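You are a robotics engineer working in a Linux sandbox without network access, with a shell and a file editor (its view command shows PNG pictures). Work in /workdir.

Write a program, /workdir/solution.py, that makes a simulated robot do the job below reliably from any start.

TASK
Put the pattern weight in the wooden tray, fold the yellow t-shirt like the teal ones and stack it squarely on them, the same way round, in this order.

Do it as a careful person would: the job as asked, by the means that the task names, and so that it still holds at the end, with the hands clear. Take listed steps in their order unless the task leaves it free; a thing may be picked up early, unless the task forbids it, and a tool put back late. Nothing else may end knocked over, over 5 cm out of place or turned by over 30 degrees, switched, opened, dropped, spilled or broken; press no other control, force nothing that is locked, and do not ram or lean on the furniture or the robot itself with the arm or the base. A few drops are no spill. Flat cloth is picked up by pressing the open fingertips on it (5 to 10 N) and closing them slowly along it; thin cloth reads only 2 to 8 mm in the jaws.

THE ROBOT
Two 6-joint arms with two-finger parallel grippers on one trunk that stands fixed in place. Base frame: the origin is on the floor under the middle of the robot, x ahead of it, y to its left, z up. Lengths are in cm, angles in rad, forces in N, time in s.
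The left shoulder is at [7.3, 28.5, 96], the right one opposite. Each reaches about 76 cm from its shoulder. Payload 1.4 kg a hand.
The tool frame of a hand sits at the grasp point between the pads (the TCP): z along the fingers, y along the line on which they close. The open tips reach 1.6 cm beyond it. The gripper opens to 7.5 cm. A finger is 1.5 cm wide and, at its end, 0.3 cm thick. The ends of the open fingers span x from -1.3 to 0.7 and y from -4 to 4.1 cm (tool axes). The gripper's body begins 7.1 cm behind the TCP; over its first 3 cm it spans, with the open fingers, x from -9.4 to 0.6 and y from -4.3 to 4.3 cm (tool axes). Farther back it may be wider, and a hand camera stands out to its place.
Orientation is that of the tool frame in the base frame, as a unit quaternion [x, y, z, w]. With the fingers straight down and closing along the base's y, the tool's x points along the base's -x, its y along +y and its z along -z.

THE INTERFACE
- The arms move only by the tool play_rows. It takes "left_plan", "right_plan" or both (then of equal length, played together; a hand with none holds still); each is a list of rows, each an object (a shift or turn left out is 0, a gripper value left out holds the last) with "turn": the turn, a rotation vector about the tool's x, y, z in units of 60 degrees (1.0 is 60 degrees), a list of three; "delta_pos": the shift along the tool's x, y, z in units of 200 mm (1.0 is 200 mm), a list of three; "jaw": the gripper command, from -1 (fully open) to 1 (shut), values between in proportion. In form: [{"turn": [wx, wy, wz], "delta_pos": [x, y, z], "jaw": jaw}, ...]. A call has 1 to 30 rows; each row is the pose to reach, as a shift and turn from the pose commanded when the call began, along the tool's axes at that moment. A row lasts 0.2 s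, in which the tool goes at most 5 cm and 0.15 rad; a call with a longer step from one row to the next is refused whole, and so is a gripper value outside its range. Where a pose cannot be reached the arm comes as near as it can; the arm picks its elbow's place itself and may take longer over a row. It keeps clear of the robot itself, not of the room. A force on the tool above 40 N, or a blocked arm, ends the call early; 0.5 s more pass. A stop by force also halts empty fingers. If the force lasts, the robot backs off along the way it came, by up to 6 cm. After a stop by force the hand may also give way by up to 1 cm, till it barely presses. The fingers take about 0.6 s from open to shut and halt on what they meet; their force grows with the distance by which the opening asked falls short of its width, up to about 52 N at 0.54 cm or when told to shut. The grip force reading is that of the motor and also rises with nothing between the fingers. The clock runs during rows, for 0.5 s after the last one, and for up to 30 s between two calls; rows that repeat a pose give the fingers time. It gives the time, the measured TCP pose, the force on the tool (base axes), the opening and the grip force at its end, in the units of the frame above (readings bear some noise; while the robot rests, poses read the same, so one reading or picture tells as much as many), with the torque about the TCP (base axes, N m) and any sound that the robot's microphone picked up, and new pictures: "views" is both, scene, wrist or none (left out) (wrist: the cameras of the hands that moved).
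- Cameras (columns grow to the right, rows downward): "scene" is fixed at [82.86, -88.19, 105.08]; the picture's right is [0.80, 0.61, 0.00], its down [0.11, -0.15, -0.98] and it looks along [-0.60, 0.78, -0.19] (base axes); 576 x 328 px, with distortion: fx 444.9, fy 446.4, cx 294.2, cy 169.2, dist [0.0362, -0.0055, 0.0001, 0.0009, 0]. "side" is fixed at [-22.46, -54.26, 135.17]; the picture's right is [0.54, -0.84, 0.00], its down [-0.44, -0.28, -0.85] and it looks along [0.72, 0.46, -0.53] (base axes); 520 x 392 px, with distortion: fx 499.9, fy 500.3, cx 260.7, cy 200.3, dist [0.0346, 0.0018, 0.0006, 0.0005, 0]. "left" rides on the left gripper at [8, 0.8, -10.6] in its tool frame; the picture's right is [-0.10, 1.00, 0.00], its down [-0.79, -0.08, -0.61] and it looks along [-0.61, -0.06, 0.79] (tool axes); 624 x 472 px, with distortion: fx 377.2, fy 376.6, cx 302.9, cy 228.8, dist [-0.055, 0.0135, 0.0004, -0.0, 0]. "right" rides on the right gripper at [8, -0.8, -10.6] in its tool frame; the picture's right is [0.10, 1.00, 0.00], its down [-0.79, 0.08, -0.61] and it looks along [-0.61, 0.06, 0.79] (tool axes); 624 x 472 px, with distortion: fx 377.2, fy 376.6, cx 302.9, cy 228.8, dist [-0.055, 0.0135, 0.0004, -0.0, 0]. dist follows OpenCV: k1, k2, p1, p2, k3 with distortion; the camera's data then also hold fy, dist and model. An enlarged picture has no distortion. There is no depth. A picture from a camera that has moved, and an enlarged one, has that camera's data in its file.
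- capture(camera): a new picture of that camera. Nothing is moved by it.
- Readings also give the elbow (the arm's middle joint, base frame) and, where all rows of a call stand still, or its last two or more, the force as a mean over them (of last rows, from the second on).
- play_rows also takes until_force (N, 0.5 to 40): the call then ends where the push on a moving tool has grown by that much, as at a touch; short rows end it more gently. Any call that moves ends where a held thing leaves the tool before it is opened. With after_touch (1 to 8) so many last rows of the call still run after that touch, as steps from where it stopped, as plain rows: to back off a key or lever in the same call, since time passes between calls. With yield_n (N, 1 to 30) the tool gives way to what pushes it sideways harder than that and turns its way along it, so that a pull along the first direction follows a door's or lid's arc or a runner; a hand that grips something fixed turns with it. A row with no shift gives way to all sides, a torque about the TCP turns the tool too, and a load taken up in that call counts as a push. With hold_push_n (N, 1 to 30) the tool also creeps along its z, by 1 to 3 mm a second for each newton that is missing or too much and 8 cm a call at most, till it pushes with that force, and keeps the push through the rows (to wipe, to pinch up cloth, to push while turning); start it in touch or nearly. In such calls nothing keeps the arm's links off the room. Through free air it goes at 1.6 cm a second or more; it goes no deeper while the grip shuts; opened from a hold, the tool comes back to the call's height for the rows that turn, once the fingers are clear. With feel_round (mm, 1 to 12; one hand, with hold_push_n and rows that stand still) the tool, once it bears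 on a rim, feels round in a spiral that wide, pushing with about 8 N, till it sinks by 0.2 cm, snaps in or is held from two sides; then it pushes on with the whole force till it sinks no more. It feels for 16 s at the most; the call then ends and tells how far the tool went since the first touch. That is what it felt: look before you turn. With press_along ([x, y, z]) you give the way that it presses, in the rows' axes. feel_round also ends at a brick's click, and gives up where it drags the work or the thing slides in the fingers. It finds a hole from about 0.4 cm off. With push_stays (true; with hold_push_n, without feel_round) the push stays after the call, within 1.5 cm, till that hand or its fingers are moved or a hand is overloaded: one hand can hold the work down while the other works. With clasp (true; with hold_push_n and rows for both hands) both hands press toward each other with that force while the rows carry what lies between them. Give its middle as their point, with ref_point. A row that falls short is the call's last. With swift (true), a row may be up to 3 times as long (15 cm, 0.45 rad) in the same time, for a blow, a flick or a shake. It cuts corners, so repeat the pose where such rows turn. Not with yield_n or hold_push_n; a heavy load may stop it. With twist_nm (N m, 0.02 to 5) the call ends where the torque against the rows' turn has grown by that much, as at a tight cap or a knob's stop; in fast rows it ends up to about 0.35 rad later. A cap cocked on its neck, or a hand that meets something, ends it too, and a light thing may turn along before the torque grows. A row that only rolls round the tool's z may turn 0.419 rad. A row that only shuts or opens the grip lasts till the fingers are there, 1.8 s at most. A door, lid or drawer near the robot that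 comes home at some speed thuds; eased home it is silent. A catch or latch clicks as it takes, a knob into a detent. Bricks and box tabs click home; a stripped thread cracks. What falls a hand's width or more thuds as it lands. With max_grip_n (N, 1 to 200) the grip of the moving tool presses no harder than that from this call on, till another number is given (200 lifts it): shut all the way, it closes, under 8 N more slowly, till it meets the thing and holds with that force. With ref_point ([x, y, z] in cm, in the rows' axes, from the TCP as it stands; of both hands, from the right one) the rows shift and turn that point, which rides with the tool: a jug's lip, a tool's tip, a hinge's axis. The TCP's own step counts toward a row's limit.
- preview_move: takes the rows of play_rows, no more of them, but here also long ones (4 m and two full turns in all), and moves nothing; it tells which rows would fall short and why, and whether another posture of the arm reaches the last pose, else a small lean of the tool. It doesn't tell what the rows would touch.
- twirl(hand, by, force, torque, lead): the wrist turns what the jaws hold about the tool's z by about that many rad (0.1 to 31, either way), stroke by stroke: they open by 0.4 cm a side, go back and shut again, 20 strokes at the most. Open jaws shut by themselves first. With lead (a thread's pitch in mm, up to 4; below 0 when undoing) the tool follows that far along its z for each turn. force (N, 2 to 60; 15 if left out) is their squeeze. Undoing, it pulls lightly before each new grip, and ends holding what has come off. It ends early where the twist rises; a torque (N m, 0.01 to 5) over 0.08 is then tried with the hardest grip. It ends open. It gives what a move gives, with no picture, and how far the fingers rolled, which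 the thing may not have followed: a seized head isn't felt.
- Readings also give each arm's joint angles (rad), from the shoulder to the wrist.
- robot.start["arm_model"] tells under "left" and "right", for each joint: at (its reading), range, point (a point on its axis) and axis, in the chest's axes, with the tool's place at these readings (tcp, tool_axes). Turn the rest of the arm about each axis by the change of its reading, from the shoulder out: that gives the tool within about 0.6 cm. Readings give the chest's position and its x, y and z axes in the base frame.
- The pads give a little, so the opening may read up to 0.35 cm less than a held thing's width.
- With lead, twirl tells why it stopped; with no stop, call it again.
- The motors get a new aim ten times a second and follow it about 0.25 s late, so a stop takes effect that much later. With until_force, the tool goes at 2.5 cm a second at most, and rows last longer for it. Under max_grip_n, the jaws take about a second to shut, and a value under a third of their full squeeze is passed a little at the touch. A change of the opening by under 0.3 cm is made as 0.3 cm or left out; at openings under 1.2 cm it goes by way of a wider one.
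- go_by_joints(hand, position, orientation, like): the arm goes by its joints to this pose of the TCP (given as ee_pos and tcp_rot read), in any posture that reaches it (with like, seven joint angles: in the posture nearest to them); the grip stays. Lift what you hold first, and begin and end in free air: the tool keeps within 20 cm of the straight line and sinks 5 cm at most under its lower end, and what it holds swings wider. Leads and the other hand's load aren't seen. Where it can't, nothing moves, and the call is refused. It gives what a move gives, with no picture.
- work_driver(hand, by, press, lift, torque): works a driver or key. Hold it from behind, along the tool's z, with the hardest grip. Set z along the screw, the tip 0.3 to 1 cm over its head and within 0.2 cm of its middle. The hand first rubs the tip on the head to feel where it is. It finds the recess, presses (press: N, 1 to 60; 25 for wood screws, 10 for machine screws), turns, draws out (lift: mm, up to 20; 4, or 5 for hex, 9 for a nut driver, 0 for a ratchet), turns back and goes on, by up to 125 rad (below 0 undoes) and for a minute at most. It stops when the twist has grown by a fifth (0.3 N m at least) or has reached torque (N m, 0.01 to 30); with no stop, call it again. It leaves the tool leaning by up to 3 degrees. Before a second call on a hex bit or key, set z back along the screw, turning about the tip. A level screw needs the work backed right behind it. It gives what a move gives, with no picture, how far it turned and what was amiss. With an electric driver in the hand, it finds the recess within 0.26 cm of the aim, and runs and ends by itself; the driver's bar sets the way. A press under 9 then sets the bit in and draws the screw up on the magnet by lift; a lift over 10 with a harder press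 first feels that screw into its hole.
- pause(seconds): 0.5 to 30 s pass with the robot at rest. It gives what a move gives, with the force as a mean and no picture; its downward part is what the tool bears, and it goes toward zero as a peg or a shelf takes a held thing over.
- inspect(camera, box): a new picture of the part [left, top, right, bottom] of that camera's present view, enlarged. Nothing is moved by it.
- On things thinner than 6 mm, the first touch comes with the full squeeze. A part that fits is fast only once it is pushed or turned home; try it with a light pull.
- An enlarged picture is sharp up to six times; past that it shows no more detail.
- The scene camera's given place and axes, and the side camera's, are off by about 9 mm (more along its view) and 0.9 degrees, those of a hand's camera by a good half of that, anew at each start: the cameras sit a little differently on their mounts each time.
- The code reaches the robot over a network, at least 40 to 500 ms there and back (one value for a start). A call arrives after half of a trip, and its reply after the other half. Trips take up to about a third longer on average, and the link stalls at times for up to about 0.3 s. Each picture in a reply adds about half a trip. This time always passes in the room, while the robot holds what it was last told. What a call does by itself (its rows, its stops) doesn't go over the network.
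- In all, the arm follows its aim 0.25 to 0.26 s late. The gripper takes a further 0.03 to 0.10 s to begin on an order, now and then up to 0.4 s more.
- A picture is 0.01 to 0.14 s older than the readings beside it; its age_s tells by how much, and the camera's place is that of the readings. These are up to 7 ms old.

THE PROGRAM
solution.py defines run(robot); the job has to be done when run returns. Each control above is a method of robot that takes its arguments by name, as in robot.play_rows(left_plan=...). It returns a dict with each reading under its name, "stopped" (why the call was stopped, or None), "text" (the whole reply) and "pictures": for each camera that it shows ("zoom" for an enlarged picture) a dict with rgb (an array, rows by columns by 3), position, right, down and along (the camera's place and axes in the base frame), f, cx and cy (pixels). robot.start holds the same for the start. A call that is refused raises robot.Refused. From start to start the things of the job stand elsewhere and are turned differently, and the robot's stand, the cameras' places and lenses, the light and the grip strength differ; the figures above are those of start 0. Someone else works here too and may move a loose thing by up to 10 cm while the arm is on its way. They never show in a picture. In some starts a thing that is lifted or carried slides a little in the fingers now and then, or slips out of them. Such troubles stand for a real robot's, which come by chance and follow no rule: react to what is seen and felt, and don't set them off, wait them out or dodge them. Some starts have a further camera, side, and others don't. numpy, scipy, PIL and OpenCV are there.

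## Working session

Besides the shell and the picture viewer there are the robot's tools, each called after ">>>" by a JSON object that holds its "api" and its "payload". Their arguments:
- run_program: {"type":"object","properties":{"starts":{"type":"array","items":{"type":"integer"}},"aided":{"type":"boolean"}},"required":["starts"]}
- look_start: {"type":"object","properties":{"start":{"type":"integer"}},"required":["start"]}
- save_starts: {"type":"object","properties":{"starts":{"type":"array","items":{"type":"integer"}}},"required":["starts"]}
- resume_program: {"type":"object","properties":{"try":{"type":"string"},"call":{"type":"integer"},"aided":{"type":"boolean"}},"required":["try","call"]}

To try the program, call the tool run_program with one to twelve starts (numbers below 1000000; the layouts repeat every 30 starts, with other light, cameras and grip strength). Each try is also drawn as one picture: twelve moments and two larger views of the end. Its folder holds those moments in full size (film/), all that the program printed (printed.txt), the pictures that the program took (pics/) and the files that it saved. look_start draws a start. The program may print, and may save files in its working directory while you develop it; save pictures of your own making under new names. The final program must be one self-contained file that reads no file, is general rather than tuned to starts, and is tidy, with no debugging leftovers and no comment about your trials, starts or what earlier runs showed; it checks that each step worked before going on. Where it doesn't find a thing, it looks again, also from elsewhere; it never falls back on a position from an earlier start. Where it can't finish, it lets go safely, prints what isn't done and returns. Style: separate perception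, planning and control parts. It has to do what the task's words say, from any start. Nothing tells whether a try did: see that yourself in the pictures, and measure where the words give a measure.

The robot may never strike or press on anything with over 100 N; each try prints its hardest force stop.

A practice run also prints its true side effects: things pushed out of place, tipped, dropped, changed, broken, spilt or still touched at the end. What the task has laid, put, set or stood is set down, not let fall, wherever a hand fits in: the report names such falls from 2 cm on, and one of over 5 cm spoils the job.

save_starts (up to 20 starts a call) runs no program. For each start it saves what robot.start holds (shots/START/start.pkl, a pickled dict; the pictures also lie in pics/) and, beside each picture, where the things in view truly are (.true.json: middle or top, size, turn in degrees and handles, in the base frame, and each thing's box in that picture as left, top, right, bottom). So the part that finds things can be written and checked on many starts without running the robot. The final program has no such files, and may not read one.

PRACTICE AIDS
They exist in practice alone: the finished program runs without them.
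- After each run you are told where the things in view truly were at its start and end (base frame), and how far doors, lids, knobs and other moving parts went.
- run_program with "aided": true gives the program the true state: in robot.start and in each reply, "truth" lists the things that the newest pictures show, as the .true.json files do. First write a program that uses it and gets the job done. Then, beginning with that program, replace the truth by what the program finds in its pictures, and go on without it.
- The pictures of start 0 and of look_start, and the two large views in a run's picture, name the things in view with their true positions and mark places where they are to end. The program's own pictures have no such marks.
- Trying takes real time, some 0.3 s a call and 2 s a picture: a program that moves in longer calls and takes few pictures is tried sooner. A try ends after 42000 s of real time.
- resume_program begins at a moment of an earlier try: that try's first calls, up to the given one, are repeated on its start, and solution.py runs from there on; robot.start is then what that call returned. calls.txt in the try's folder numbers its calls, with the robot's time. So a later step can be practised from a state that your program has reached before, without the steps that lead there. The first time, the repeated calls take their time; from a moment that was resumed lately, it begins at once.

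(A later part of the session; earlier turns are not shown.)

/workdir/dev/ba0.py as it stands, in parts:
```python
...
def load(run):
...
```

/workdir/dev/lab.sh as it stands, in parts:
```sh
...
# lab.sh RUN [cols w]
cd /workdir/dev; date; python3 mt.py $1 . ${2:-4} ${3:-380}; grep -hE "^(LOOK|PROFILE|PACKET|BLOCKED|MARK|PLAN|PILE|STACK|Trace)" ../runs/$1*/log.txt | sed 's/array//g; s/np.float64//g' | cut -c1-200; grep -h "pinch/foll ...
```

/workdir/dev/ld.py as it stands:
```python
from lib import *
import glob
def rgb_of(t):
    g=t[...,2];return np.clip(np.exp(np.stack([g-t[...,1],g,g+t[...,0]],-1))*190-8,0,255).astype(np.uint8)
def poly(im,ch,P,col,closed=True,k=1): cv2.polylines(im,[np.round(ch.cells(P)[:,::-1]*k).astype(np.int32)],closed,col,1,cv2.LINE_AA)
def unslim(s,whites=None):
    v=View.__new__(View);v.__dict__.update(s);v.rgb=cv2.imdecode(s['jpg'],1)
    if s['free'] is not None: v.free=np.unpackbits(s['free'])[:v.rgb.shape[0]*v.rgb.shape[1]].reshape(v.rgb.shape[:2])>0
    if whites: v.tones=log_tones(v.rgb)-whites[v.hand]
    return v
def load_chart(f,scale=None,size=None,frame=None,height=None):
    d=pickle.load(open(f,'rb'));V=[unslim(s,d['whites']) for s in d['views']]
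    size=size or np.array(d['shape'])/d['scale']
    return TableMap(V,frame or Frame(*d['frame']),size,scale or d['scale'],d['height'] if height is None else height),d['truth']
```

```bash
cd /workdir/dev; python3 dg.py 044; cat st.py; python3 st.py 044 300 6
```

```text
34:  L4 P1 F@10 s4 s4 <14: 18.3x18.8 q0.51 j0.46 n16 y-2.5> P11 <16: 18.9x19.2 q0.55 j0.49 n50 y2.> S0.65 P6 <17: 19.4x19.2 q0.66 j0.75 n51 y1.> S0.42
50:  L2 F@6 s4 s27 <10: 18.3x16.9 q0.37 j0.34 n28 y-1.5> P5 <12: 18.8x16. q0.36 j0.39 n70 y-0.2> S0.50 P5 <13: 19.2x15.8 q0.28 j0.45 n72 y-0.2> S0.43
54:  L2 F@6 s4 s18 s4 s27 <12: 17.6x17.1 q0.32 j0.39 n29 y-1.> P4 <14: 17.7x19.6 q0.48 j0.31 n22 y2.> S0.67 P3 !not_caught/spr@16 L3 F@26 T-1(1,12.4) s4 s4 <31: 17.7x16.6 q0.44 j0.59 n40 y1.3> P4 EXC
57:  L2 F@6 s4 s4 <10: 16.9x19.9 q0.48 j0.43 n28 y2.5> L2 F@16 s4 s4 <20: 18.3x17.9 q0.42 j0.18 n30 y-1.8> P5 <22: 18.2x18.3 q0.19 j0.23 n62 y-0.2> S0.47 P3 <23: 18.3x18.3 q0.15 j0.21 n61 y-0.3> S0.24
61:  L2 F@6 T-1(3,13.7) s4 s4 <11: 18.3x15.8 q0.33 j0.58 n29 y-2.> P5 <13: 18.3x17.1 q0.39 j0.61 n72 y-1.5> S0.31 P9 <14: 18.2x17.2 q0.45 j0.61 n67 y-1.> S0.29
83:  L2 P2 F@5 T-1(2,13.5) s4 <9: 19.3x16.5 q1.01 j1.22 n37 y2.5> L3 F@27 s4 <30: 18.2x18. q0.46 j0.90 n36 y0.2> P4 <32: 18.4x18.1 q0.42 j0.48 n48 y-0.5> S0.34 P4 <33: 18.4x18.1 q0.38 j0.47 n55 y-1.> S0.54
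107:  L3 P1 F@8 T1(5,13.7) s4 <12: 17.1x17.8 q0.34 j0.31 n27 y-1.8> L3 F@24 T1(4,14.) s4 <28: 18.8x17.8 q0.46 j0.55 n49 y-0.2> P6 EXC
115:  L2 F@6 T1(4,13.) T-1(0,12.2) <10: 17.8x16.3 q0.26 j0.14 n22 y2.> P5 <12: 18.2x17.5 q0.39 j0.37 n23 y1.5> S0.54 L2 P5 F@19 s4 s4 <23: 17.7x16.6 q0.32 j0.22 n76 y-0.5> P4 <25: 18.x17.3 q0.39 j0.24 n72 y-0.> S0.51 P3 EXC
120:  L8 F@18 s4 s4 s11 <23: 17.4x19.2 q0.43 j0.57 n35 y-0.5> L1 EXC
134:  L2 F@6 T1(3,13.8) <9: 19.3x17.1 q0.55 j0.51 n55 y-0.> P4 <11: 18.3x18.2 q0.39 j0.39 n41 y1.2> S0.32 P2 <12: 18.5x18.3 q0.37 j0.37 n47 y0.7> S0.26
149:  L2 F@6 s4 <9: 18.1x16.9 q0.35 j0.37 n25 y-1.5> P5 <11: 18.9x17.7 q0.42 j0.58 n65 y-0.7> S0.43 P5 <12: 18.9x17.8 q0.34 j0.49 n59 y-0.8> S0.12
156:  L4 F@10 s4 s4 s11 <15: 19.6x18.4 q0.39 j0.38 n59 y-1.8> P5 <17: 19.9x19.7 q0.41 j0.69 n40 y-0.2> S0.56 P3 <18: 20.2x19.7 q0.48 j0.75 n29 y-0.7> S0.51
# colour sheet of stack looks: python3 st.py RUN w cols [all]
from ld import *
T=[];w,cols=int(sys.argv[2]),int(sys.argv[3])
for d in sorted(glob.glob(f'../runs/{sys.argv[1]}_start*'),key=lambda d:int(d.split('start')[1])):
    F=sorted(glob.glob(d+'/ch*flaw.pkl'))
    for f in (F if len(sys.argv)>4 else F[-1:]):
        ch,_=load_chart(f);call=pickle.load(open(f,'rb'))['call'];a=0
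        for l in open(d+'/log.txt'):
            if l.startswith('PILE'): a=math.radians(float(l.split(']')[1].split()[0]))
            if l.startswith('CHART') and f.split('/')[-1][:-4] in l: break
        hi=TableMap(ch.views,Frame(ch.frame.origin,a),(29,29),w/29,ch.height);k=int(np.argmax([(x[w//6:-w//6,w//6:-w//6]>0).mean()+x.mean()/10/max(y.mean() for y in hi.weights) for x in hi.weights]))
        im=np.ascontiguousarray(rgb_of(hi.layers[k])[::-1,::-1]);g=im.mean(2);im=np.clip(im+1.2*(g-cv2.GaussianBlur(g,(0,0),8))[...,None],0,255).astype(np.uint8)
        cv2.putText(im,d.split('start')[1]+':'+f.split('/')[-1][2:4],(2,12),0,0.45,(0,0,255),1,cv2.LINE_AA);T.append(cv2.resize(im,(w,w)))
T+=[T[0]*0]*(-len(T)%cols);cv2.imwrite('../tmp/m.png',np.vstack([np.hstack(T[i:i+cols]) for i in range(0,len(T),cols)]))
```

View /workdir/tmp/m.png

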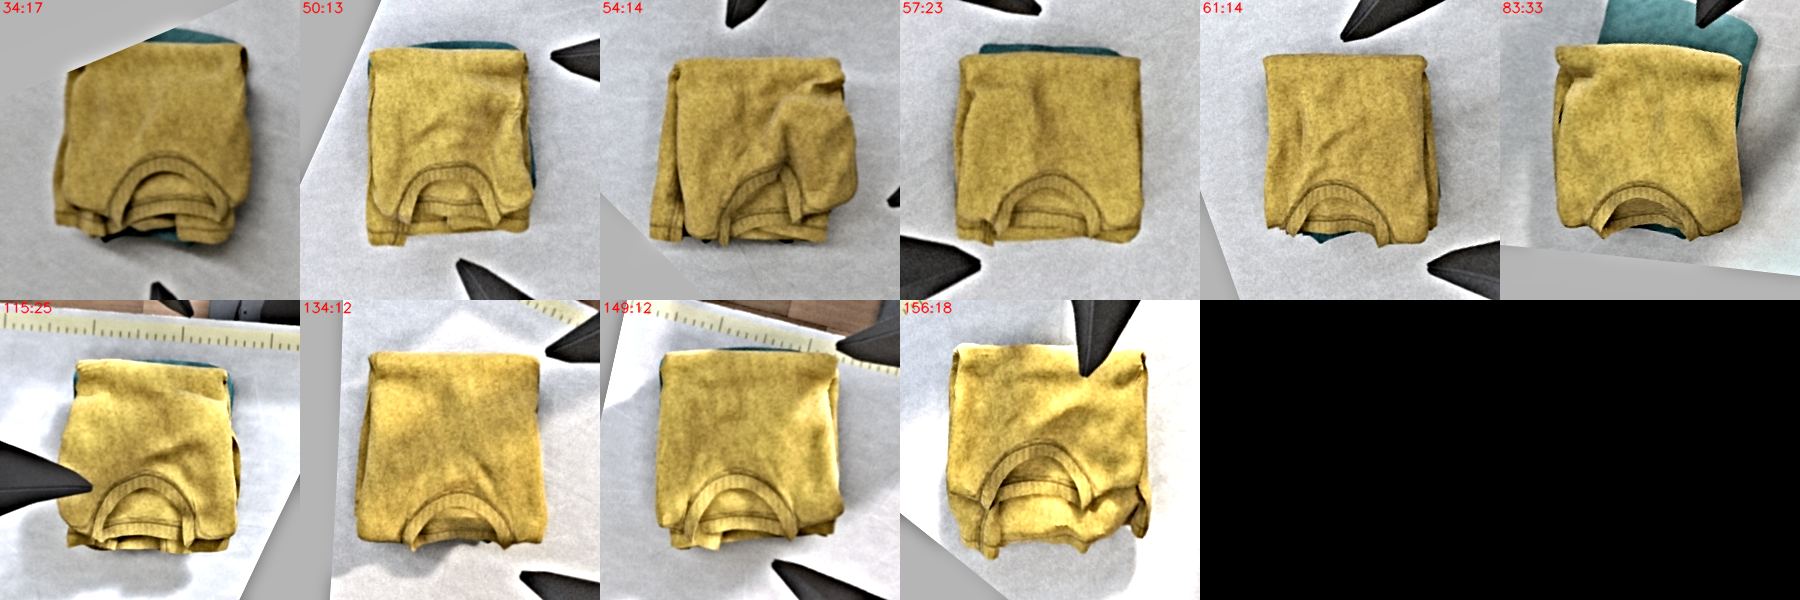

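```bash
cd /workdir/dev; for k in 34 83; do echo == $k; grep -E "^(PLAN|PILE|BLOCKED|PACKET|STACK)" ../runs/044_start$k/log.txt | sed -e 's/array//g' | cut -c1-150; done
```

```text
== 34
PLAN [66.9  1.6] 77 miss 8.3 [('rDRAW', 2.25, 0.0, 14.0)] 1
PILE [ 69.5 -11.1] 83 [19.1 17.7] t(70.6 -11.1 85) 0(70.5 -11.2 83)
PLAN [ 68.9 -11.6] 84 miss 38.5 [('rDRAW', 1.5, 0.0, 6.0)] 5
PILE [ 65.1 -15.4] 79 [19.  17.6] t(66.5 -15.3 79) 0(66.2 -15.0 76)
PLAN [ 65.1 -15.4] 79 miss 32.7 [('r', 0.0, -4.0, 6.0)] 4
PILE [ 66.7 -11.1] 55 [18.3 17.2] t(68.2 -11.0 56) 0(67.8 -10.1 54)
PLAN [ 66.7 -11.1] 55 miss 26.3 [('r', 0.0, -4.0, 8.0)] 3
PILE [70.2 -6.6] 23 [23.2 19.2] t(74.4 -6.0 23) 0(70.5 -7.3 38)
PLAN [70.2 -6.6] 23 miss 27.8 [('r', 0.0, -1.3, 3.0)] 3
PILE [71.2 -7.1] 22 [23.1 17.6] t(75.1 -5.9 22) 0(71.2 -7.1 37)
PLAN [71.2 -7.1] 22 miss 29.9 [('rDRAW', 2.0, 0.0, 18.0)] 1
PILE [63.4 -8.9] 29 [22.8 18.3] t(67.1 -7.8 29) 0(63.4 -9.3 43)
PLAN [63.4 -8.9] 29 miss 15.2 [('rDRAW', 2.25, 0.0, 10.0)] 2
PILE [ 58.5 -13.4] 49 [22.8 18.1] t(61.6 -11.5 47) 0(58.3 -14.0 62)
PLAN [ 58.5 -13.4] 49 miss 13.1 [('r', 0.0, -4.0, 6.0)] 2
PILE [62.  -9.9] 28 [22.3 18.4] t(65.5 -9.1 27) 0(62.1 -10.5 41)
PLAN [62.  -9.9] 28 miss 12.8 [('r', 0.0, -4.0, 1.5)] 2
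PILE [65.  -9.3] 16 [22.4 17.3] t(68.5 -8.7 15) 0(64.9 -9.4 28)
PLAN [65.  -9.3] 16 miss 19.2 [('rDRAW', 2.25, 0.0, 10.0)] 2
PILE [ 58.4 -15.1] 14 [22.  17.8] t(61.7 -14.6 13) 0(58.0 -15.3 26)
PLAN [ 58.4 -15.1] 14 miss 8.5 [('rDRAW', 1.5, 0.0, 6.0)] 1
PILE [ 53.6 -11.9] 11 [22.2 18.2] t(56.7 -11.8 10) 0(53.0 -12.4 23)
PLAN [ 53.6 -11.9] 11 miss 1.6 [] 0
PILE [ 53.5 -11.9] 12 [21.9 18.3] t(56.7 -11.8 10) 0(53.0 -12.4 23)
PACKET 342 [53.8 10.9] -30 [18.4 18.8] PILE [ 53.5 -11.9] 12 [21.9 18.3] t(56.7 -11.8 10) 0(53.0 -12.4 23)
STACK 0.65 [-8.2 10.9] [-9.4 10.2] -3
PLAN [ 53.5 -11.9] 12 miss 40.2 [('r', 1.0, -4.0, 4.5)] 3
PILE [54.2 -7.1] -15 [18.7 19.2] t(56.0 -8.2 -13) 0(52.0 -7.4 0)
PLAN [54.2 -7.1] -15 miss 42.8 [('r', 1.0, 4.0, 8.0)] 3
PILE [52.  -0.2] 24 [18.8 19. ] t(54.4 -0.4 25) 0(51.3 -2.5 31)
PLAN [52.  -0.2] 24 miss 30.2 [('r', 0.0, 4.0, 8.0)] 2
PILE [57.4  5.3] 49 [19.  19.1] t(59.9 5.4 51) 0(56.8 1.8 48)
PLAN [57.4  5.3] 49 miss 15.8 [('l', 3.0, 2.6, 10.0)] 1
PILE [65.1 -2.2] 60 [19.5 19. ] t(67.4 -1.3 60) 0(64.8 -5.1 57)
PLAN [65.1 -2.2] 60 miss 6.4 [('r', 0.0, 2.6, 4.5)] 1
PILE [66.4  1.6] 68 [19.  19.4] t(68.5 1.8 66) 0(66.2 -2.4 62)
PLAN [66.4  1.6] 68 miss 0.8 [] 0
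STACK 0.42 [-10.3   9. ] [-9.4  9.7] 2
== 83
PLAN [70.4  1.1] 47 miss 7.1 [('rDRAW', 2.5, 0.0, 10.0)] 1
PILE [70.9 -5.9] 47 [18.7 17.1] t(70.9 -6.0 47) 0(70.9 -5.2 45)
PLAN [70.9 -5.9] 47 miss 1.2 [] 0
PLAN [70.3 -6.1] 47 miss 28.9 [('rDRAW', 2.0, 0.0, 14.0)] 3
PILE [ 61.6 -16.2] 45 [18.7 17.3] t(61.8 -16.3 46) 0(61.8 -15.5 44)
PLAN [ 61.6 -16.2] 45 miss 15.3 [('r', 0.0, -4.0, 6.0)] 3
PILE [ 65.8 -12.5] 23 [20.1 17.6] t(67.1 -13.0 22) 0(64.7 -13.3 28)
PLAN [ 65.8 -12.5] 23 miss 20.4 [('rDRAW', 1.75, 0.0, 10.0)] 1
PILE [ 55.5 -13.3] 23 [20.7 17.8] t(56.7 -13.2 24) 0(54.5 -13.6 30)
PLAN [ 55.5 -13.3] 23 miss 1.9 [] 0
PILE [ 55.4 -13.6] 26 [20.8 17.8] t(56.7 -13.2 24) 0(54.5 -13.6 30)
PACKET 477 [55.3 11.3] -27 [18.3 18.1] PILE [ 55.4 -13.6] 26 [20.8 17.8] t(56.7 -13.2 24) 0(54.5 -13.6 30)
STACK 0.34 [-8.9  9.4] [-8.7  9.5] 1
PLAN [ 55.4 -13.6] 26 miss 24.4 [('r', 1.0, -1.3, 8.0)] 3
PILE [53.6 -6.1] 15 [18.4 18.6] t(54.7 -6.5 11) 0(52.4 -7.3 17)
PLAN [53.6 -6.1] 15 miss 29.5 [('r', 0.0, 0.0, 8.0)] 2
PILE [60.8 -4.9] 10 [17.9 18.4] t(61.8 -5.5 6) 0(58.0 -6.2 12)
PLAN [60.8 -4.9] 10 miss 20.8 [('r', 0.0, 4.0, 3.0)] 2
PILE [63.  -4.6] 23 [17.9 18.3] t(64.1 -4.7 19) 0(59.4 -6.5 17)
PLAN [63.  -4.6] 23 miss 14.2 [('r', 0.0, 2.6, 10.0)] 1
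PILE [69.5  0.8] 46 [18. 18.] t(70.5 0.8 42) 0(65.5 -2.9 31)
STACK 0.54 [-10.    8.4] [-9.2  8.9] -1
```

```bash
cd /workdir/dev; python3 - <<'E'
import pickle,glob
for k in (50,149):
  for f in sorted(glob.glob(f'../runs/044_start{k}/ch*.pkl')):
    d=pickle.load(open(f,'rb'));print(f[-14:],d['call'],d['truth']['wooden tray']['centre'],d['truth']['wooden tray']['yaw'],end=' | ')
  print()
E
grep -E "^(SITE)" ../runs/044_start50/log.txt
```

```text
0/ch01_run.pkl 74 [31.1, 23.7, 75.1] -79.0 | ch02_hand_.pkl 86 [31.1, 23.7, 75.1] -79.0 | 0/ch03_run.pkl 101 [31.1, 23.7, 75.1] -79.0 | 0/ch04_run.pkl 117 [31.1, 23.7, 75.1] -79.0 | 0/ch05_run.pkl 134 [31.1, 23.7, 75.1] -79.0 | 0/ch06_run.pkl 150 [31.1, 23.7, 75.1] -79.0 | ch07_tuck_.pkl 168 [31.1, 23.7, 75.1] -79.0 | ch08_tuck_.pkl 177 [31.1, 23.7, 75.1] -79.0 | ch09_tuck_.pkl 186 [31.1, 23.7, 75.1] -79.0 | 0/ch10_run.pkl 197 [31.1, 23.7, 75.1] -79.0 | 0/ch11_run.pkl 250 [31.1, 23.7, 75.1] -79.0 | /ch12_flaw.pkl 261 [31.1, 23.7, 75.1] -79.0 | /ch13_flaw.pkl 299 [31.1, 23.7, 75.1] -79.0 | 
9/ch01_run.pkl 55 [50.1, 18.0, 75.1] -90.0 | ch02_hand_.pkl 69 [50.1, 18.0, 75.1] -90.0 | 9/ch03_run.pkl 87 [50.1, 18.0, 75.1] -90.0 | 9/ch04_run.pkl 102 [50.1, 18.0, 75.1] -90.0 | 9/ch05_run.pkl 118 [50.1, 18.0, 75.1] -90.0 | 9/ch06_run.pkl 134 [50.1, 18.0, 75.1] -90.0 | ch07_tuck_.pkl 151 [50.1, 18.0, 75.1] -90.0 | ch08_tuck_.pkl 159 [50.1, 18.0, 75.1] -90.0 | 9/ch09_run.pkl 169 [50.1, 18.0, 75.1] -90.0 | 9/ch10_run.pkl 213 [50.1, 18.0, 75.1] -90.0 | /ch11_flaw.pkl 224 [50.1, 18.0, 75.1] -90.0 | /ch12_flaw.pkl 261 [50.1, 18.0, 75.1] -90.0 | 
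SITE [25. -3.] 0 table [15.2 -1.1] -4 [(array([30.3, 22.7]), 10, array([19.2, 11.9])), (array([ 39.9, -55.7]), 168, array([18.6, 16.9]))]
```

```bash
cd /workdir/dev; sed -n 13,80p ../runs/044_start50/log.txt | sed -e 's/array//g' -e 's/np.float64//g'| cut -c1-170
```

```text
13 t34 +2.8 R26 body/survey/travel |l [28.5 28.  24.3] e[-0.1  0.  -0.1] F[4 0 1] w7.50 |r [34.1 -9.4 41.5] e[-0.1 -0.5  0. ] F[ 0 -1 -2] w7.50 g20 
14 t37 +3.5 R29 body/survey/travel |l [35.5 31.2 31.1] e[-0.2  0.1 -0.2] F[ 2 -1  2] w7.50 |r [ 58.  -22.7  18.5] e[-0.3 -0.3  0.2] F[-8 -2 -3] w7.50 g25 
15 t39 +2.4 R30 survey/rest/travel |l [24.8 30.2 24.9] e[-0.1  0.2  0.1] F[ 2 -1  3] w7.50 |r [ 22.7 -38.8  24.9] e[0.  0.1 0. ] F[3 1 1] w7.50 g42 
misfit 0.5249669366673911 friction [[0.37, 0.98, 0.73, 0.54, 0.87, 0.46], [0.21, 1.1, 0.98, 0.36, 0.85, 0.46]] options 3582
weight [ 37. -34.] [38.7, -33.4, 75.8] tray Box(frame=Frame(origin=([34.1, 16.3]), angle=(3.1337863786258975)), size=([19.1, 12. ])) table Frame(origin=([15.2, -1.1]), an
16 t48 +8.2 R67 pick_up/go/travel |r [ 36.5 -33.9  11.6] e[-0.8  0.1 -0.4] F[0 0 2] w7.50 
17 t50 +1.9 R69 pick_up/glide/follow |r [ 36.7 -34.    7.7] e[-0.6  0.1 -0.3] F[-1  0  2] w7.50 
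18 t52 +2.6 R71 pick_up/glide/follow |r [ 44.8 -18.9   8. ] e[ 0.2 -0.   0. ] F[-4 -1  0] w7.50 
19 t54 +1.8 R72 pick_up/glide/follow |r [ 46.1 -18.1   7.9] e[ 0.2 -0.2 -0.1] F[-5 -1  0] w7.50 
20 t57 +3.2 R74 chart/photograph/travel |r [ 42.2 -11.8  24.7] e[ 0.   0.1 -0.3] F[ 0 -1 -3] w7.50 
21 t59 +2.3 R76 chart/photograph/travel |r [ 45.9 -20.   29.7] e[ 0.1 -0.1  0.3] F[-2 -1 -2] w7.50 
22 t64 +4.4 R79 chart/photograph/travel |r [ 44.1 -21.9  33.2] e[-0.1  0.1  0.7] F[ 4 -1  2] w7.50 
23 t69 +5.0 R82 chart/photograph/travel |r [33.5 10.2 32.5] e[0.2 0.  0.6] F[2 5 4] w7.50 
24 t72 +3.2 R84 photograph/rest/travel |r [ 20.9 -38.3  24.1] e[0.2 0.  0.2] F[3 0 2] w7.50 
25 t75 +3.2 R86 chart/photograph/travel |l [30.9 14.1 30.8] e[-0.1  0.1 -0.4] F[-1  4 -2] w7.50 
26 t78 +2.4 R87 chart/photograph/travel |l [34.9 23.7 26.3] e[-0.2  0.2 -0.5] F[-1  0 -2] w7.50 
27 t81 +3.1 R90 pick_up/rest/travel |l [24.4 28.9 25. ] e[-0.1  0.1  0.2] F[ 2 -1  2] w7.50 
28 t82 +1.7 R91 pick_up/go/travel |r [ 36.5 -33.6  11.8] e[-0.7  0.2 -0.2] F[0 1 2] w7.50 
29 t84 +1.8 R92 pick_up/glide/follow |r [ 36.5 -33.6   7.7] e[-0.7  0.2 -0.3] F[-1  0  2] w7.50 
30 t86 +1.8 R93 pick_up/glide/follow |r [ 36.7 -34.    4.2] e[-0.7  0.4 -0.3] F[1 1 3] w7.50 
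31 t88 +2.2 R95 pick_up/glide/follow |r [ 36.6 -34.2  -0.1] e[-0.6  0.2 -0.2] F[0 0 2] w7.50 
32 t90 +1.5 R96 move_on/pick_up/jaws |r [ 36.5 -34.2  -0.1] e[-0.6  0.2 -0.2] F[0 1 3] w4.58 
33 t91 +1.4 R97 carry/glide/follow |r [ 36.6 -33.6   2. ] e[-0.4  0.1 -0.4] F[-1  0 -6] w4.58 
34 t93 +1.9 R99 move_on/carry/follow |r [ 43.8 -29.9   1.6] e[-0.2  0.1 -0.4] F[-3  0 -2] w4.58 
35 t95 +1.8 R101 move_on/carry/follow |r [ 54.9 -22.1   1.2] e[-0.4 -0.1 -0.7] F[-6  0 -2] w4.58 
36 t97 +1.9 R103 move_on/carry/follow |r [ 53.8 -10.3   1. ] e[-0.9 -0.3 -1. ] F[-7 -3 -2] w4.58 
37 t99 +1.9 R105 move_on/carry/follow |r [50.7  1.6  1.4] e[-0.6 -0.4 -0.8] F[-8 -5 -3] w4.58 
38 t100 +1.9 R107 move_on/carry/follow |r [39.3 11.2  2.2] e[-0.7 -1.4 -2.2] F[ 5  6 -4] w4.58 
39 t102 +1.5 R109 move_on/carry/follow |r [33.5 14.9  3. ] e[-0.4 -1.6 -2.1] F[ 4  7 -4] w4.58 
40 t103 +1.0 R111 move_on/carry/is_over_tray |r [33.5 15.   3. ] e[-0.3 -1.5 -2.1] F[ 4  8 -4] w4.58 
41 t106 +2.8 R113 move_on/carry/follow |r [49.   2.9  1.5] e[-1.  -1.1 -1.4] F[-7 -6 -3] w4.58 
42 t108 +2.1 R115 carry/glide/follow |r [49.5  3.1  0. ] e[-0.5 -0.9  0.4] F[-2 -2  4] w4.58 
43 t109 +1.2 R116 carry/let_go/jaws |r [50.   3.4 -0.2] e[ 0.  -0.6  0.1] F[0 0 2] w7.48 
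44 t111 +1.7 R117 let_go/glide/follow |r [50.5  3.8 11.4] e[ 0.5 -0.2 -0.3] F[-4 -4 -2] w7.48 
45 t114 +3.3 R119 chart/photograph/travel |r [47.1  0.8 28.9] e[ 0.1 -0.1 -0.9] F[ 1  1 -1] w7.48 
46 t118 +3.4 R121 photograph/rest/travel |r [ 20.4 -38.1  24. ] e[-0.3  0.2  0.1] F[ 2 -1  2] w7.48 
47 t121 +3.6 R124 chart/photograph/travel |l [38.   1.7 34.1] e[ 0.   0.1 -0.2] F[-1  5 -4] w7.50 
48 t124 +2.4 R125 chart/photograph/travel |l [50.7  4.1 30.3] e[-0.1  0.5 -0.4] F[-6  4 -4] w7.50 
49 t126 +2.8 R127 chart/photograph/travel |l [41.7 19.4 28.5] e[-0.1 -0.2  0. ] F[ 3 -3  2] w7.50 
50 t131 +4.8 R130 chart/photograph/travel |l [31.6 13.9 26.8] e[ 0. -0. -0.] F[3 0 1] w7.50 
51 t134 +2.5 R132 photograph/rest/travel |l [24.4 28.7 25. ] e[-0.2 -0.2  0.2] F[2 0 1] w7.50 
52 t137 +3.7 R134 chart/photograph/travel |r [27.1  5.9 32.7] e[ 0.2 -0.  -0.3] F[-3 -2 -4] w7.48 
53 t141 +4.0 R137 pick_up/rest/travel |r [ 20.4 -37.9  24. ] e[-0.3  0.4  0.1] F[ 2 -1  2] w7.48 
54 t144 +2.7 R139 pick_up/go/travel |l [49.3  2.5 12. ] e[ 0. -0. -0.] F[-7  4 -1] w7.50 
55 t146 +1.9 R140 pick_up/glide/follow |l [49.6  2.3  8.5] e[ 0.3 -0.2  0.5] F[-2  0  1] w7.50 
56 t148 +1.8 R142 pick_up/glide/follow |l [49.5  2.2  4.6] e[-0.2  0.1  0.1] F[-6  3  0] w7.50 
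57 t150 +2.2 R143 pick_up/glide/follow |l [49.9  2.   0.6] e[ 0.1 -0.2  0.5] F[0 0 2] w7.50 
58 t151 +1.4 R144 move_on/pick_up/jaws |l [50.   2.   0.6] e[ 0.2 -0.1  0.5] F[-2  0  2] w4.58 
59 t153 +1.8 R146 carry/glide/follow |l [48.7  2.8  2.8] e[-0.5  0.2 -1.7] F[ 8 -4 -4] w4.58 
60 t155 +1.8 R148 move_on/carry/follow |l [42.9  9.9  2.1] e[-1.1  0.5 -1.4] F[ 4 -3 -4] w4.58 
61 t157 +1.9 R149 move_on/carry/follow |l [32.4 12.3  4.7] e[-0.3  0.3 -0.5] F[ 3 -2 -3] w4.58 
62 t159 +1.9 R151 move_on/carry/follow |l [30.3 22.8  4.9] e[-0.4  0.1 -0.4] F[ 2 -1 -4] w4.58 
63 t160 +0.9 R152 move_on/carry/follow |l [29.7 23.2  4.7] e[-0.4  0.1 -0.3] F[ 2 -1 -4] w4.58 
64 t161 +1.0 R154 move_on/carry/is_over_tray |l [29.8 23.2  4.7] e[-0.3  0.1 -0.3] F[ 3 -2 -4] w4.58 
65 t163 +2.4 R156 carry/glide/follow |l [29.9 23.2  1.2] e[-0.2  0.1  0.3] F[ 0 -1  6] w4.58 
66 t165 +1.6 R157 carry/let_go/jaws |l [29.9 23.2  1.2] e[-0.2  0.1  0.4] F[1 0 0] w7.48 
67 t166 +1.7 R158 let_go/glide/follow |l [30.3 23.2 12.7] e[ 0.2  0.2 -0.1] F[ 0  0 -2] w7.48 
68 t169 +2.9 R160 chart/photograph/travel |l [32.6 24.8 26.7] e[-0.1  0.1 -0.1] F[ 1  0 -2] w7.48 
69 t173 +3.7 R163 chart/photograph/travel |l [31.1 18.7 26.7] e[-0.2 -0.  -0.1] F[ 0  0 -1] w7.48 
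70 t175 +2.0 R164 photograph/rest/travel |l [24.4 28.7 25. ] e[-0.1 -0.2  0.2] F[ 2 -1  3] w7.48 
71 t179 +3.9 R167 chart/photograph/travel |r [21.8 15.  30.8] e[-0.2 -0.2 -0.2] F[-4 -6 -4] w7.48 
SITE [25. -3.] 0 table [15.2 -1.1] -4 [(([30.3, 22.7]), 10, ([19.2, 11.9])), (([ 39.9, -55.7]), 168, ([18.6, 16.9]))]
72 t182 +3.4 R170 chart/photograph/travel |r [33.4 -3.6 28.4] e[0.1 0.1 0. ] F[-5 -1 -4] w7.48 
73 t186 +3.8 R173 chart/photograph/travel |r [ 41.6 -15.   29. ] e[ 0.  -0.1 -0.2] F[-1 -2  0] w7.48 
74 t188 +2.1 R174 chart/photograph/travel |r [40.3 -6.6 29.2] e[ 0.1  0.3 -0.1] F[1 2 2] w7.48 
CHART ch01_run call 74
LOOK (0.26, 7.0) -19 area 288
PINCH {'r': (([ 45.7, -18.9]), ([19, 17,  0])), 'l': (([39.2, -0.1]), ([19, 17,  0]))}
```

```bash
cd /workdir/dev; grep -A12 "PLAN \[ 66.7 -11.1\]" ../runs/044_start34/log.txt | cut -c1-140; grep -A10 "PLAN \[ 61.6 -16.2\]" ../runs/044_start83/log.txt | cut -c1-140; grep -A10 "PLAN \[53.6 -6.1\]" ../runs/044_start83/log.txt | cut -c1-140;  grep -A11 "PLAN \[63.  -4.6\]" ../runs/044_start83/log.txt | cut -c1-140; cat t28.py
```

```text
PLAN [ 66.7 -11.1] 55 miss 26.3 [('r', 0.0, -4.0, 8.0)] 3
265 t683 +5.8 R2456 push/go/travel |r [ 55.5 -19.2  10.2] e[-0.5  0.2 -0.7] F[ 7  1 -1] w0.00 
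266 t685 +1.7 R2457 push/glide/follow |r [ 55.5 -19.    1.1] e[-0.5  0.3  0.1] F[-1  0  1] w0.00 
267 t686 +1.0 R2457 push/push/follow |r [ 57.5 -17.6   1.5] e[ 0.3 -0.1  0.6] F[-6  0  2] w0.00 
268 t687 +1.2 R2459 push/push/follow |r [ 59.5 -14.    1.6] e[ 1. -1.  1.] F[ 5 -2  4] w0.00 
269 t688 +1.2 R2461 push/push/follow |r [61.2 -8.5  1.5] e[ 0.7 -0.2  1.3] F[-7 -3  5] w0.00 
270 t689 +1.0 R2463 push/push/follow |r [63.4 -5.6  1.5] e[ 0.8 -0.1  1.3] F[-6 -2  3] w0.00 
271 t691 +1.9 R2465 push/glide/follow |r [60.8 -8.  11.2] e[0.3 0.2 0.2] F[-1  0 -2] w0.00 
272 t696 +4.4 R2467 chart/photograph/travel |r [63.1 -9.3 23.1] e[ 0.2 -0.4  0.4] F[-8 -4 -2] w7.49 
273 t698 +2.0 R2469 chart/photograph/travel |r [59.6 -3.8 26.8] e[-0.2  0.4  0.1] F[-1  0  1] w7.49 
274 t700 +2.0 R2470 chart/photograph/travel |r [59.6 -3.8 26.8] e[-0.2  0.4  0.1] F[0 1 0] w7.49 
275 t701 +1.9 R2472 chart/photograph/travel |r [ 52.4 -10.1  35.7] e[-0.6 -0.1  1.1] F[0 1 1] w7.49 
276 t706 +5.0 R2475 chart/photograph/travel |r [ 63.7 -14.4  26.8] e[-0.3  0.4  0.6] F[-5  0 -1] w7.49 
PLAN [ 61.6 -16.2] 45 miss 15.3 [('r', 0.0, -4.0, 6.0)] 3
456 t1211 +4.5 R5027 push/go/travel |r [ 49.4 -22.6  10.7] e[-0.3 -0.1 -0.4] F[ 5 -1 -1] w0.00 
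457 t1212 +1.6 R5028 push/glide/follow |r [ 49.1 -22.7   0.9] e[-0.6 -0.2 -0.2] F[0 0 2] w0.00 
458 t1214 +1.0 R5028 push/push/follow |r [ 51.8 -21.1   1.5] e[ 0.4 -0.3  0.4] F[-3  0  2] w0.00 
459 t1215 +1.2 R5029 push/push/follow |r [ 53.9 -17.1   1.6] e[ 0.6 -0.7  0.8] F[ 4 -2  1] w0.00 
460 t1216 +1.2 R5031 push/push/follow |r [ 56.9 -12.3   1.6] e[ 0.6 -0.2  1.1] F[-5 -2  3] w0.00 
461 t1218 +1.8 R5033 push/glide/follow |r [ 54.6 -14.9  11.2] e[0.4 0.  0.1] F[ 0  1 -2] w0.00 
462 t1222 +4.6 R5036 chart/photograph/travel |r [55.5 -7.7 27. ] e[ 0.2 -0.1  0.1] F[-5 -5 -2] w7.49 
463 t1224 +2.1 R5037 chart/photograph/travel |r [63.5 -8.4 24. ] e[-0.3 -0.4  0.1] F[-7 -4 -2] w7.49 
PILE [ 65.8 -12.5] 23 [20.1 17.6] t(67.1 -13.0 22) 0(64.7 -13.3 28)
PLAN [ 65.8 -12.5] 23 miss 20.4 [('rDRAW', 1.75, 0.0, 10.0)] 1
PLAN [53.6 -6.1] 15 miss 29.5 [('r', 0.0, 0.0, 8.0)] 2
498 t1325 +2.9 R5277 push/go/travel |r [ 41.  -10.1  10.9] e[-0.1 -0.6 -0.2] F[3 2 0] w0.00 
499 t1326 +1.6 R5277 push/glide/follow |r [ 40.4 -10.2   0.6] e[-0.7 -0.8 -0.5] F[0 0 1] w0.00 
500 t1327 +1.0 R5278 push/push/follow |r [43.4 -8.7  1.4] e[0.1 0.2 0.3] F[-2 -2  1] w0.00 
501 t1329 +1.2 R5283 push/push/follow |r [46.6 -7.5  1.7] e[0.1 0.5 0.7] F[-4 -2  4] w0.00 
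502 t1330 +1.2 R5290 push/push/follow |r [50.  -6.6  1.7] e[0.2 0.6 1.1] F[-6 -2  4] w0.00 
503 t1331 +1.0 R5296 push/push/follow |r [52.3 -5.8  1.7] e[0.2 0.8 1.3] F[-6 -2  5] w0.00 
504 t1333 +1.8 R5302 push/glide/follow |r [50.1 -7.2 11.2] e[ 0.2 -0.1  0.1] F[ 0 -1 -2] w0.00 
505 t1336 +3.0 R5304 chart/photograph/travel |r [51.2  1.2 25.3] e[-0.1 -0.1  0.2] F[-5 -7 -2] w7.49 
506 t1340 +4.9 R5306 chart/photograph/travel |r [ 58.5 -14.5  23. ] e[-0.   0.1 -1.6] F[3 0 0] w7.49 
PILE [60.8 -4.9] 10 [17.9 18.4] t(61.8 -5.5 6) 0(58.0 -6.2 12)
PLAN [63.  -4.6] 23 miss 14.2 [('r', 0.0, 2.6, 10.0)] 1
514 t1361 +2.5 R5332 push/go/travel |r [ 51.6 -12.2  10.6] e[-0.5 -0.3 -0.5] F[5 0 0] w0.00 
515 t1362 +1.6 R5333 push/glide/follow |r [ 51.4 -12.2   1.2] e[-0.6 -0.3  0. ] F[1 0 1] w0.00 
516 t1363 +1.0 R5336 push/push/follow |r [ 54.2 -11.2   1.4] e[ 0.1 -0.2  0.3] F[-4 -2  2] w0.00 
517 t1364 +1.2 R5343 push/push/follow |r [ 58.1 -10.4   1.6] e[0.2 0.2 0.7] F[-5 -1  3] w0.00 
518 t1366 +1.2 R5350 push/push/follow |r [62.3 -9.5  1.8] e[0.3 0.3 1.2] F[-6  0  3] w0.00 
519 t1367 +1.4 R5360 push/push/follow |r [67.5 -8.4  1.9] e[ 0.5 -0.6  1.3] F[-9 -2  3] w0.00 
520 t1369 +1.8 R5368 push/glide/follow |r [64.9 -9.2 11. ] e[ 0.3 -0.2 -0.1] F[ 0  0 -2] w0.00 
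521 t1373 +4.0 R5371 chart/photograph/travel |r [57.2 -0.2 35.7] e[ 0.3 -0.2  0. ] F[4 3 2] w7.49 
522 t1375 +1.9 R5372 chart/photograph/travel |r [54.3  6.  26.4] e[-0.7  0.2 -1.4] F[-2 -3 -3] w7.49 
PILE [69.5  0.8] 46 [18. 18.] t(70.5 0.8 42) 0(65.5 -2.9 31)
523 t1378 +3.5 R5374 photograph/rest/travel |r [ 23.  -39.3  25. ] e[ 0.1 -0.2  0.2] F[2 0 2] w7.49 
import re,glob,sys,numpy as np
for d in sorted(glob.glob(f'../runs/{sys.argv[1]}_start*')):
    try: L=open(d+'/log.txt').read().split('\n')
    except: continue
    Z={'l':[],'r':[]};P=[];G=[]
    for l in L:
        for h,p,w in re.findall(r'\|([lr]) \[([^\]]*)\] e\[[^\]]*\] F\[[^\]]*\] w([\d.]+)',l):
            p=np.array(p.split(),float)
            if 'pinch/follow' in l and float(w)>2 and p[2]<2: Z[h].append(p[2])
            if 'push/follow' in l: P.append(p[2])
            if 'push/glide' in l and p[2]<4: G.append(p[2])
    if P: print(d[8:],*['%s %.1f %.1f %.1f'%(h,*np.percentile(z,[10,50,90])) for h,z in Z.items()],'| push start %.1f %.1f %.1f'%tuple(np.percentile(G,[0,50,100])),'end %.1f %.1f %.1f'%tuple(np.percentile(P,[0,50,100])))
```

```bash
cd /workdir/dev; cat mh.py; python3 mh.py 044 250 7 156:10,11,14,15,16,17,18 54:6,7,11,12,13,14,31 115:6,7,9,10,11,12,23 107:8,9,11,12,24,27,28 57:6,7,9,10,16,19,20
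```

```text
# python3 mh.py RUN width cols start:chart,chart ...
from ld import *
run,w,cols=sys.argv[1],int(sys.argv[2]),int(sys.argv[3]);ims=[];lab=[]
for a in sys.argv[4:]:
    k0,cs=a.split(':');d=f'../runs/{run}_start{k0}'
    for c in cs.split(','):
        f=glob.glob(d+'/ch%02d*.pkl'%int(c))[0];n=os.path.basename(f)[:-4]
        D=pickle.load(open(f,'rb'));im=cv2.imread(f[:-4]+'.png');ch=TableMap.__new__(TableMap);ch.frame,ch.shape,ch.scale=Frame(*D['frame']),D['shape'],D['scale']
        k=w/(im.shape[0]-10*ch.scale);im=cv2.resize(im,None,fx=k,fy=k,interpolation=cv2.INTER_CUBIC if k>1 else cv2.INTER_AREA);t=D['truth'].get('yellow t-shirt',{})
        if 'own_corners' in t:
            for p,c in zip(t['own_corners']+[t['neck']],((0,0,255),(255,0,0),(255,0,255),(255,255,0),(0,200,0))): cv2.circle(im,np.round(ch.cells(p[:2])[::-1]*k).astype(int).tolist(),3,c,1,cv2.LINE_AA)
        for P in sum([json.load(open(g)) for g in glob.glob(d+'/mk'+n[2:4]+'_*')],[]): cv2.drawMarker(im,np.round(ch.cells(P)[::-1]*k).astype(int).tolist(),(0,0,0),cv2.MARKER_TILTED_CROSS,7,1)
        c=(im.shape[0]-w)//2;ims.append(im[c:c+w,c:c+w]);lab.append(k0+' '+n[2:])
cv2.imwrite('/workdir/tmp/m.png',mont(ims,cols,w,w,lab))
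```

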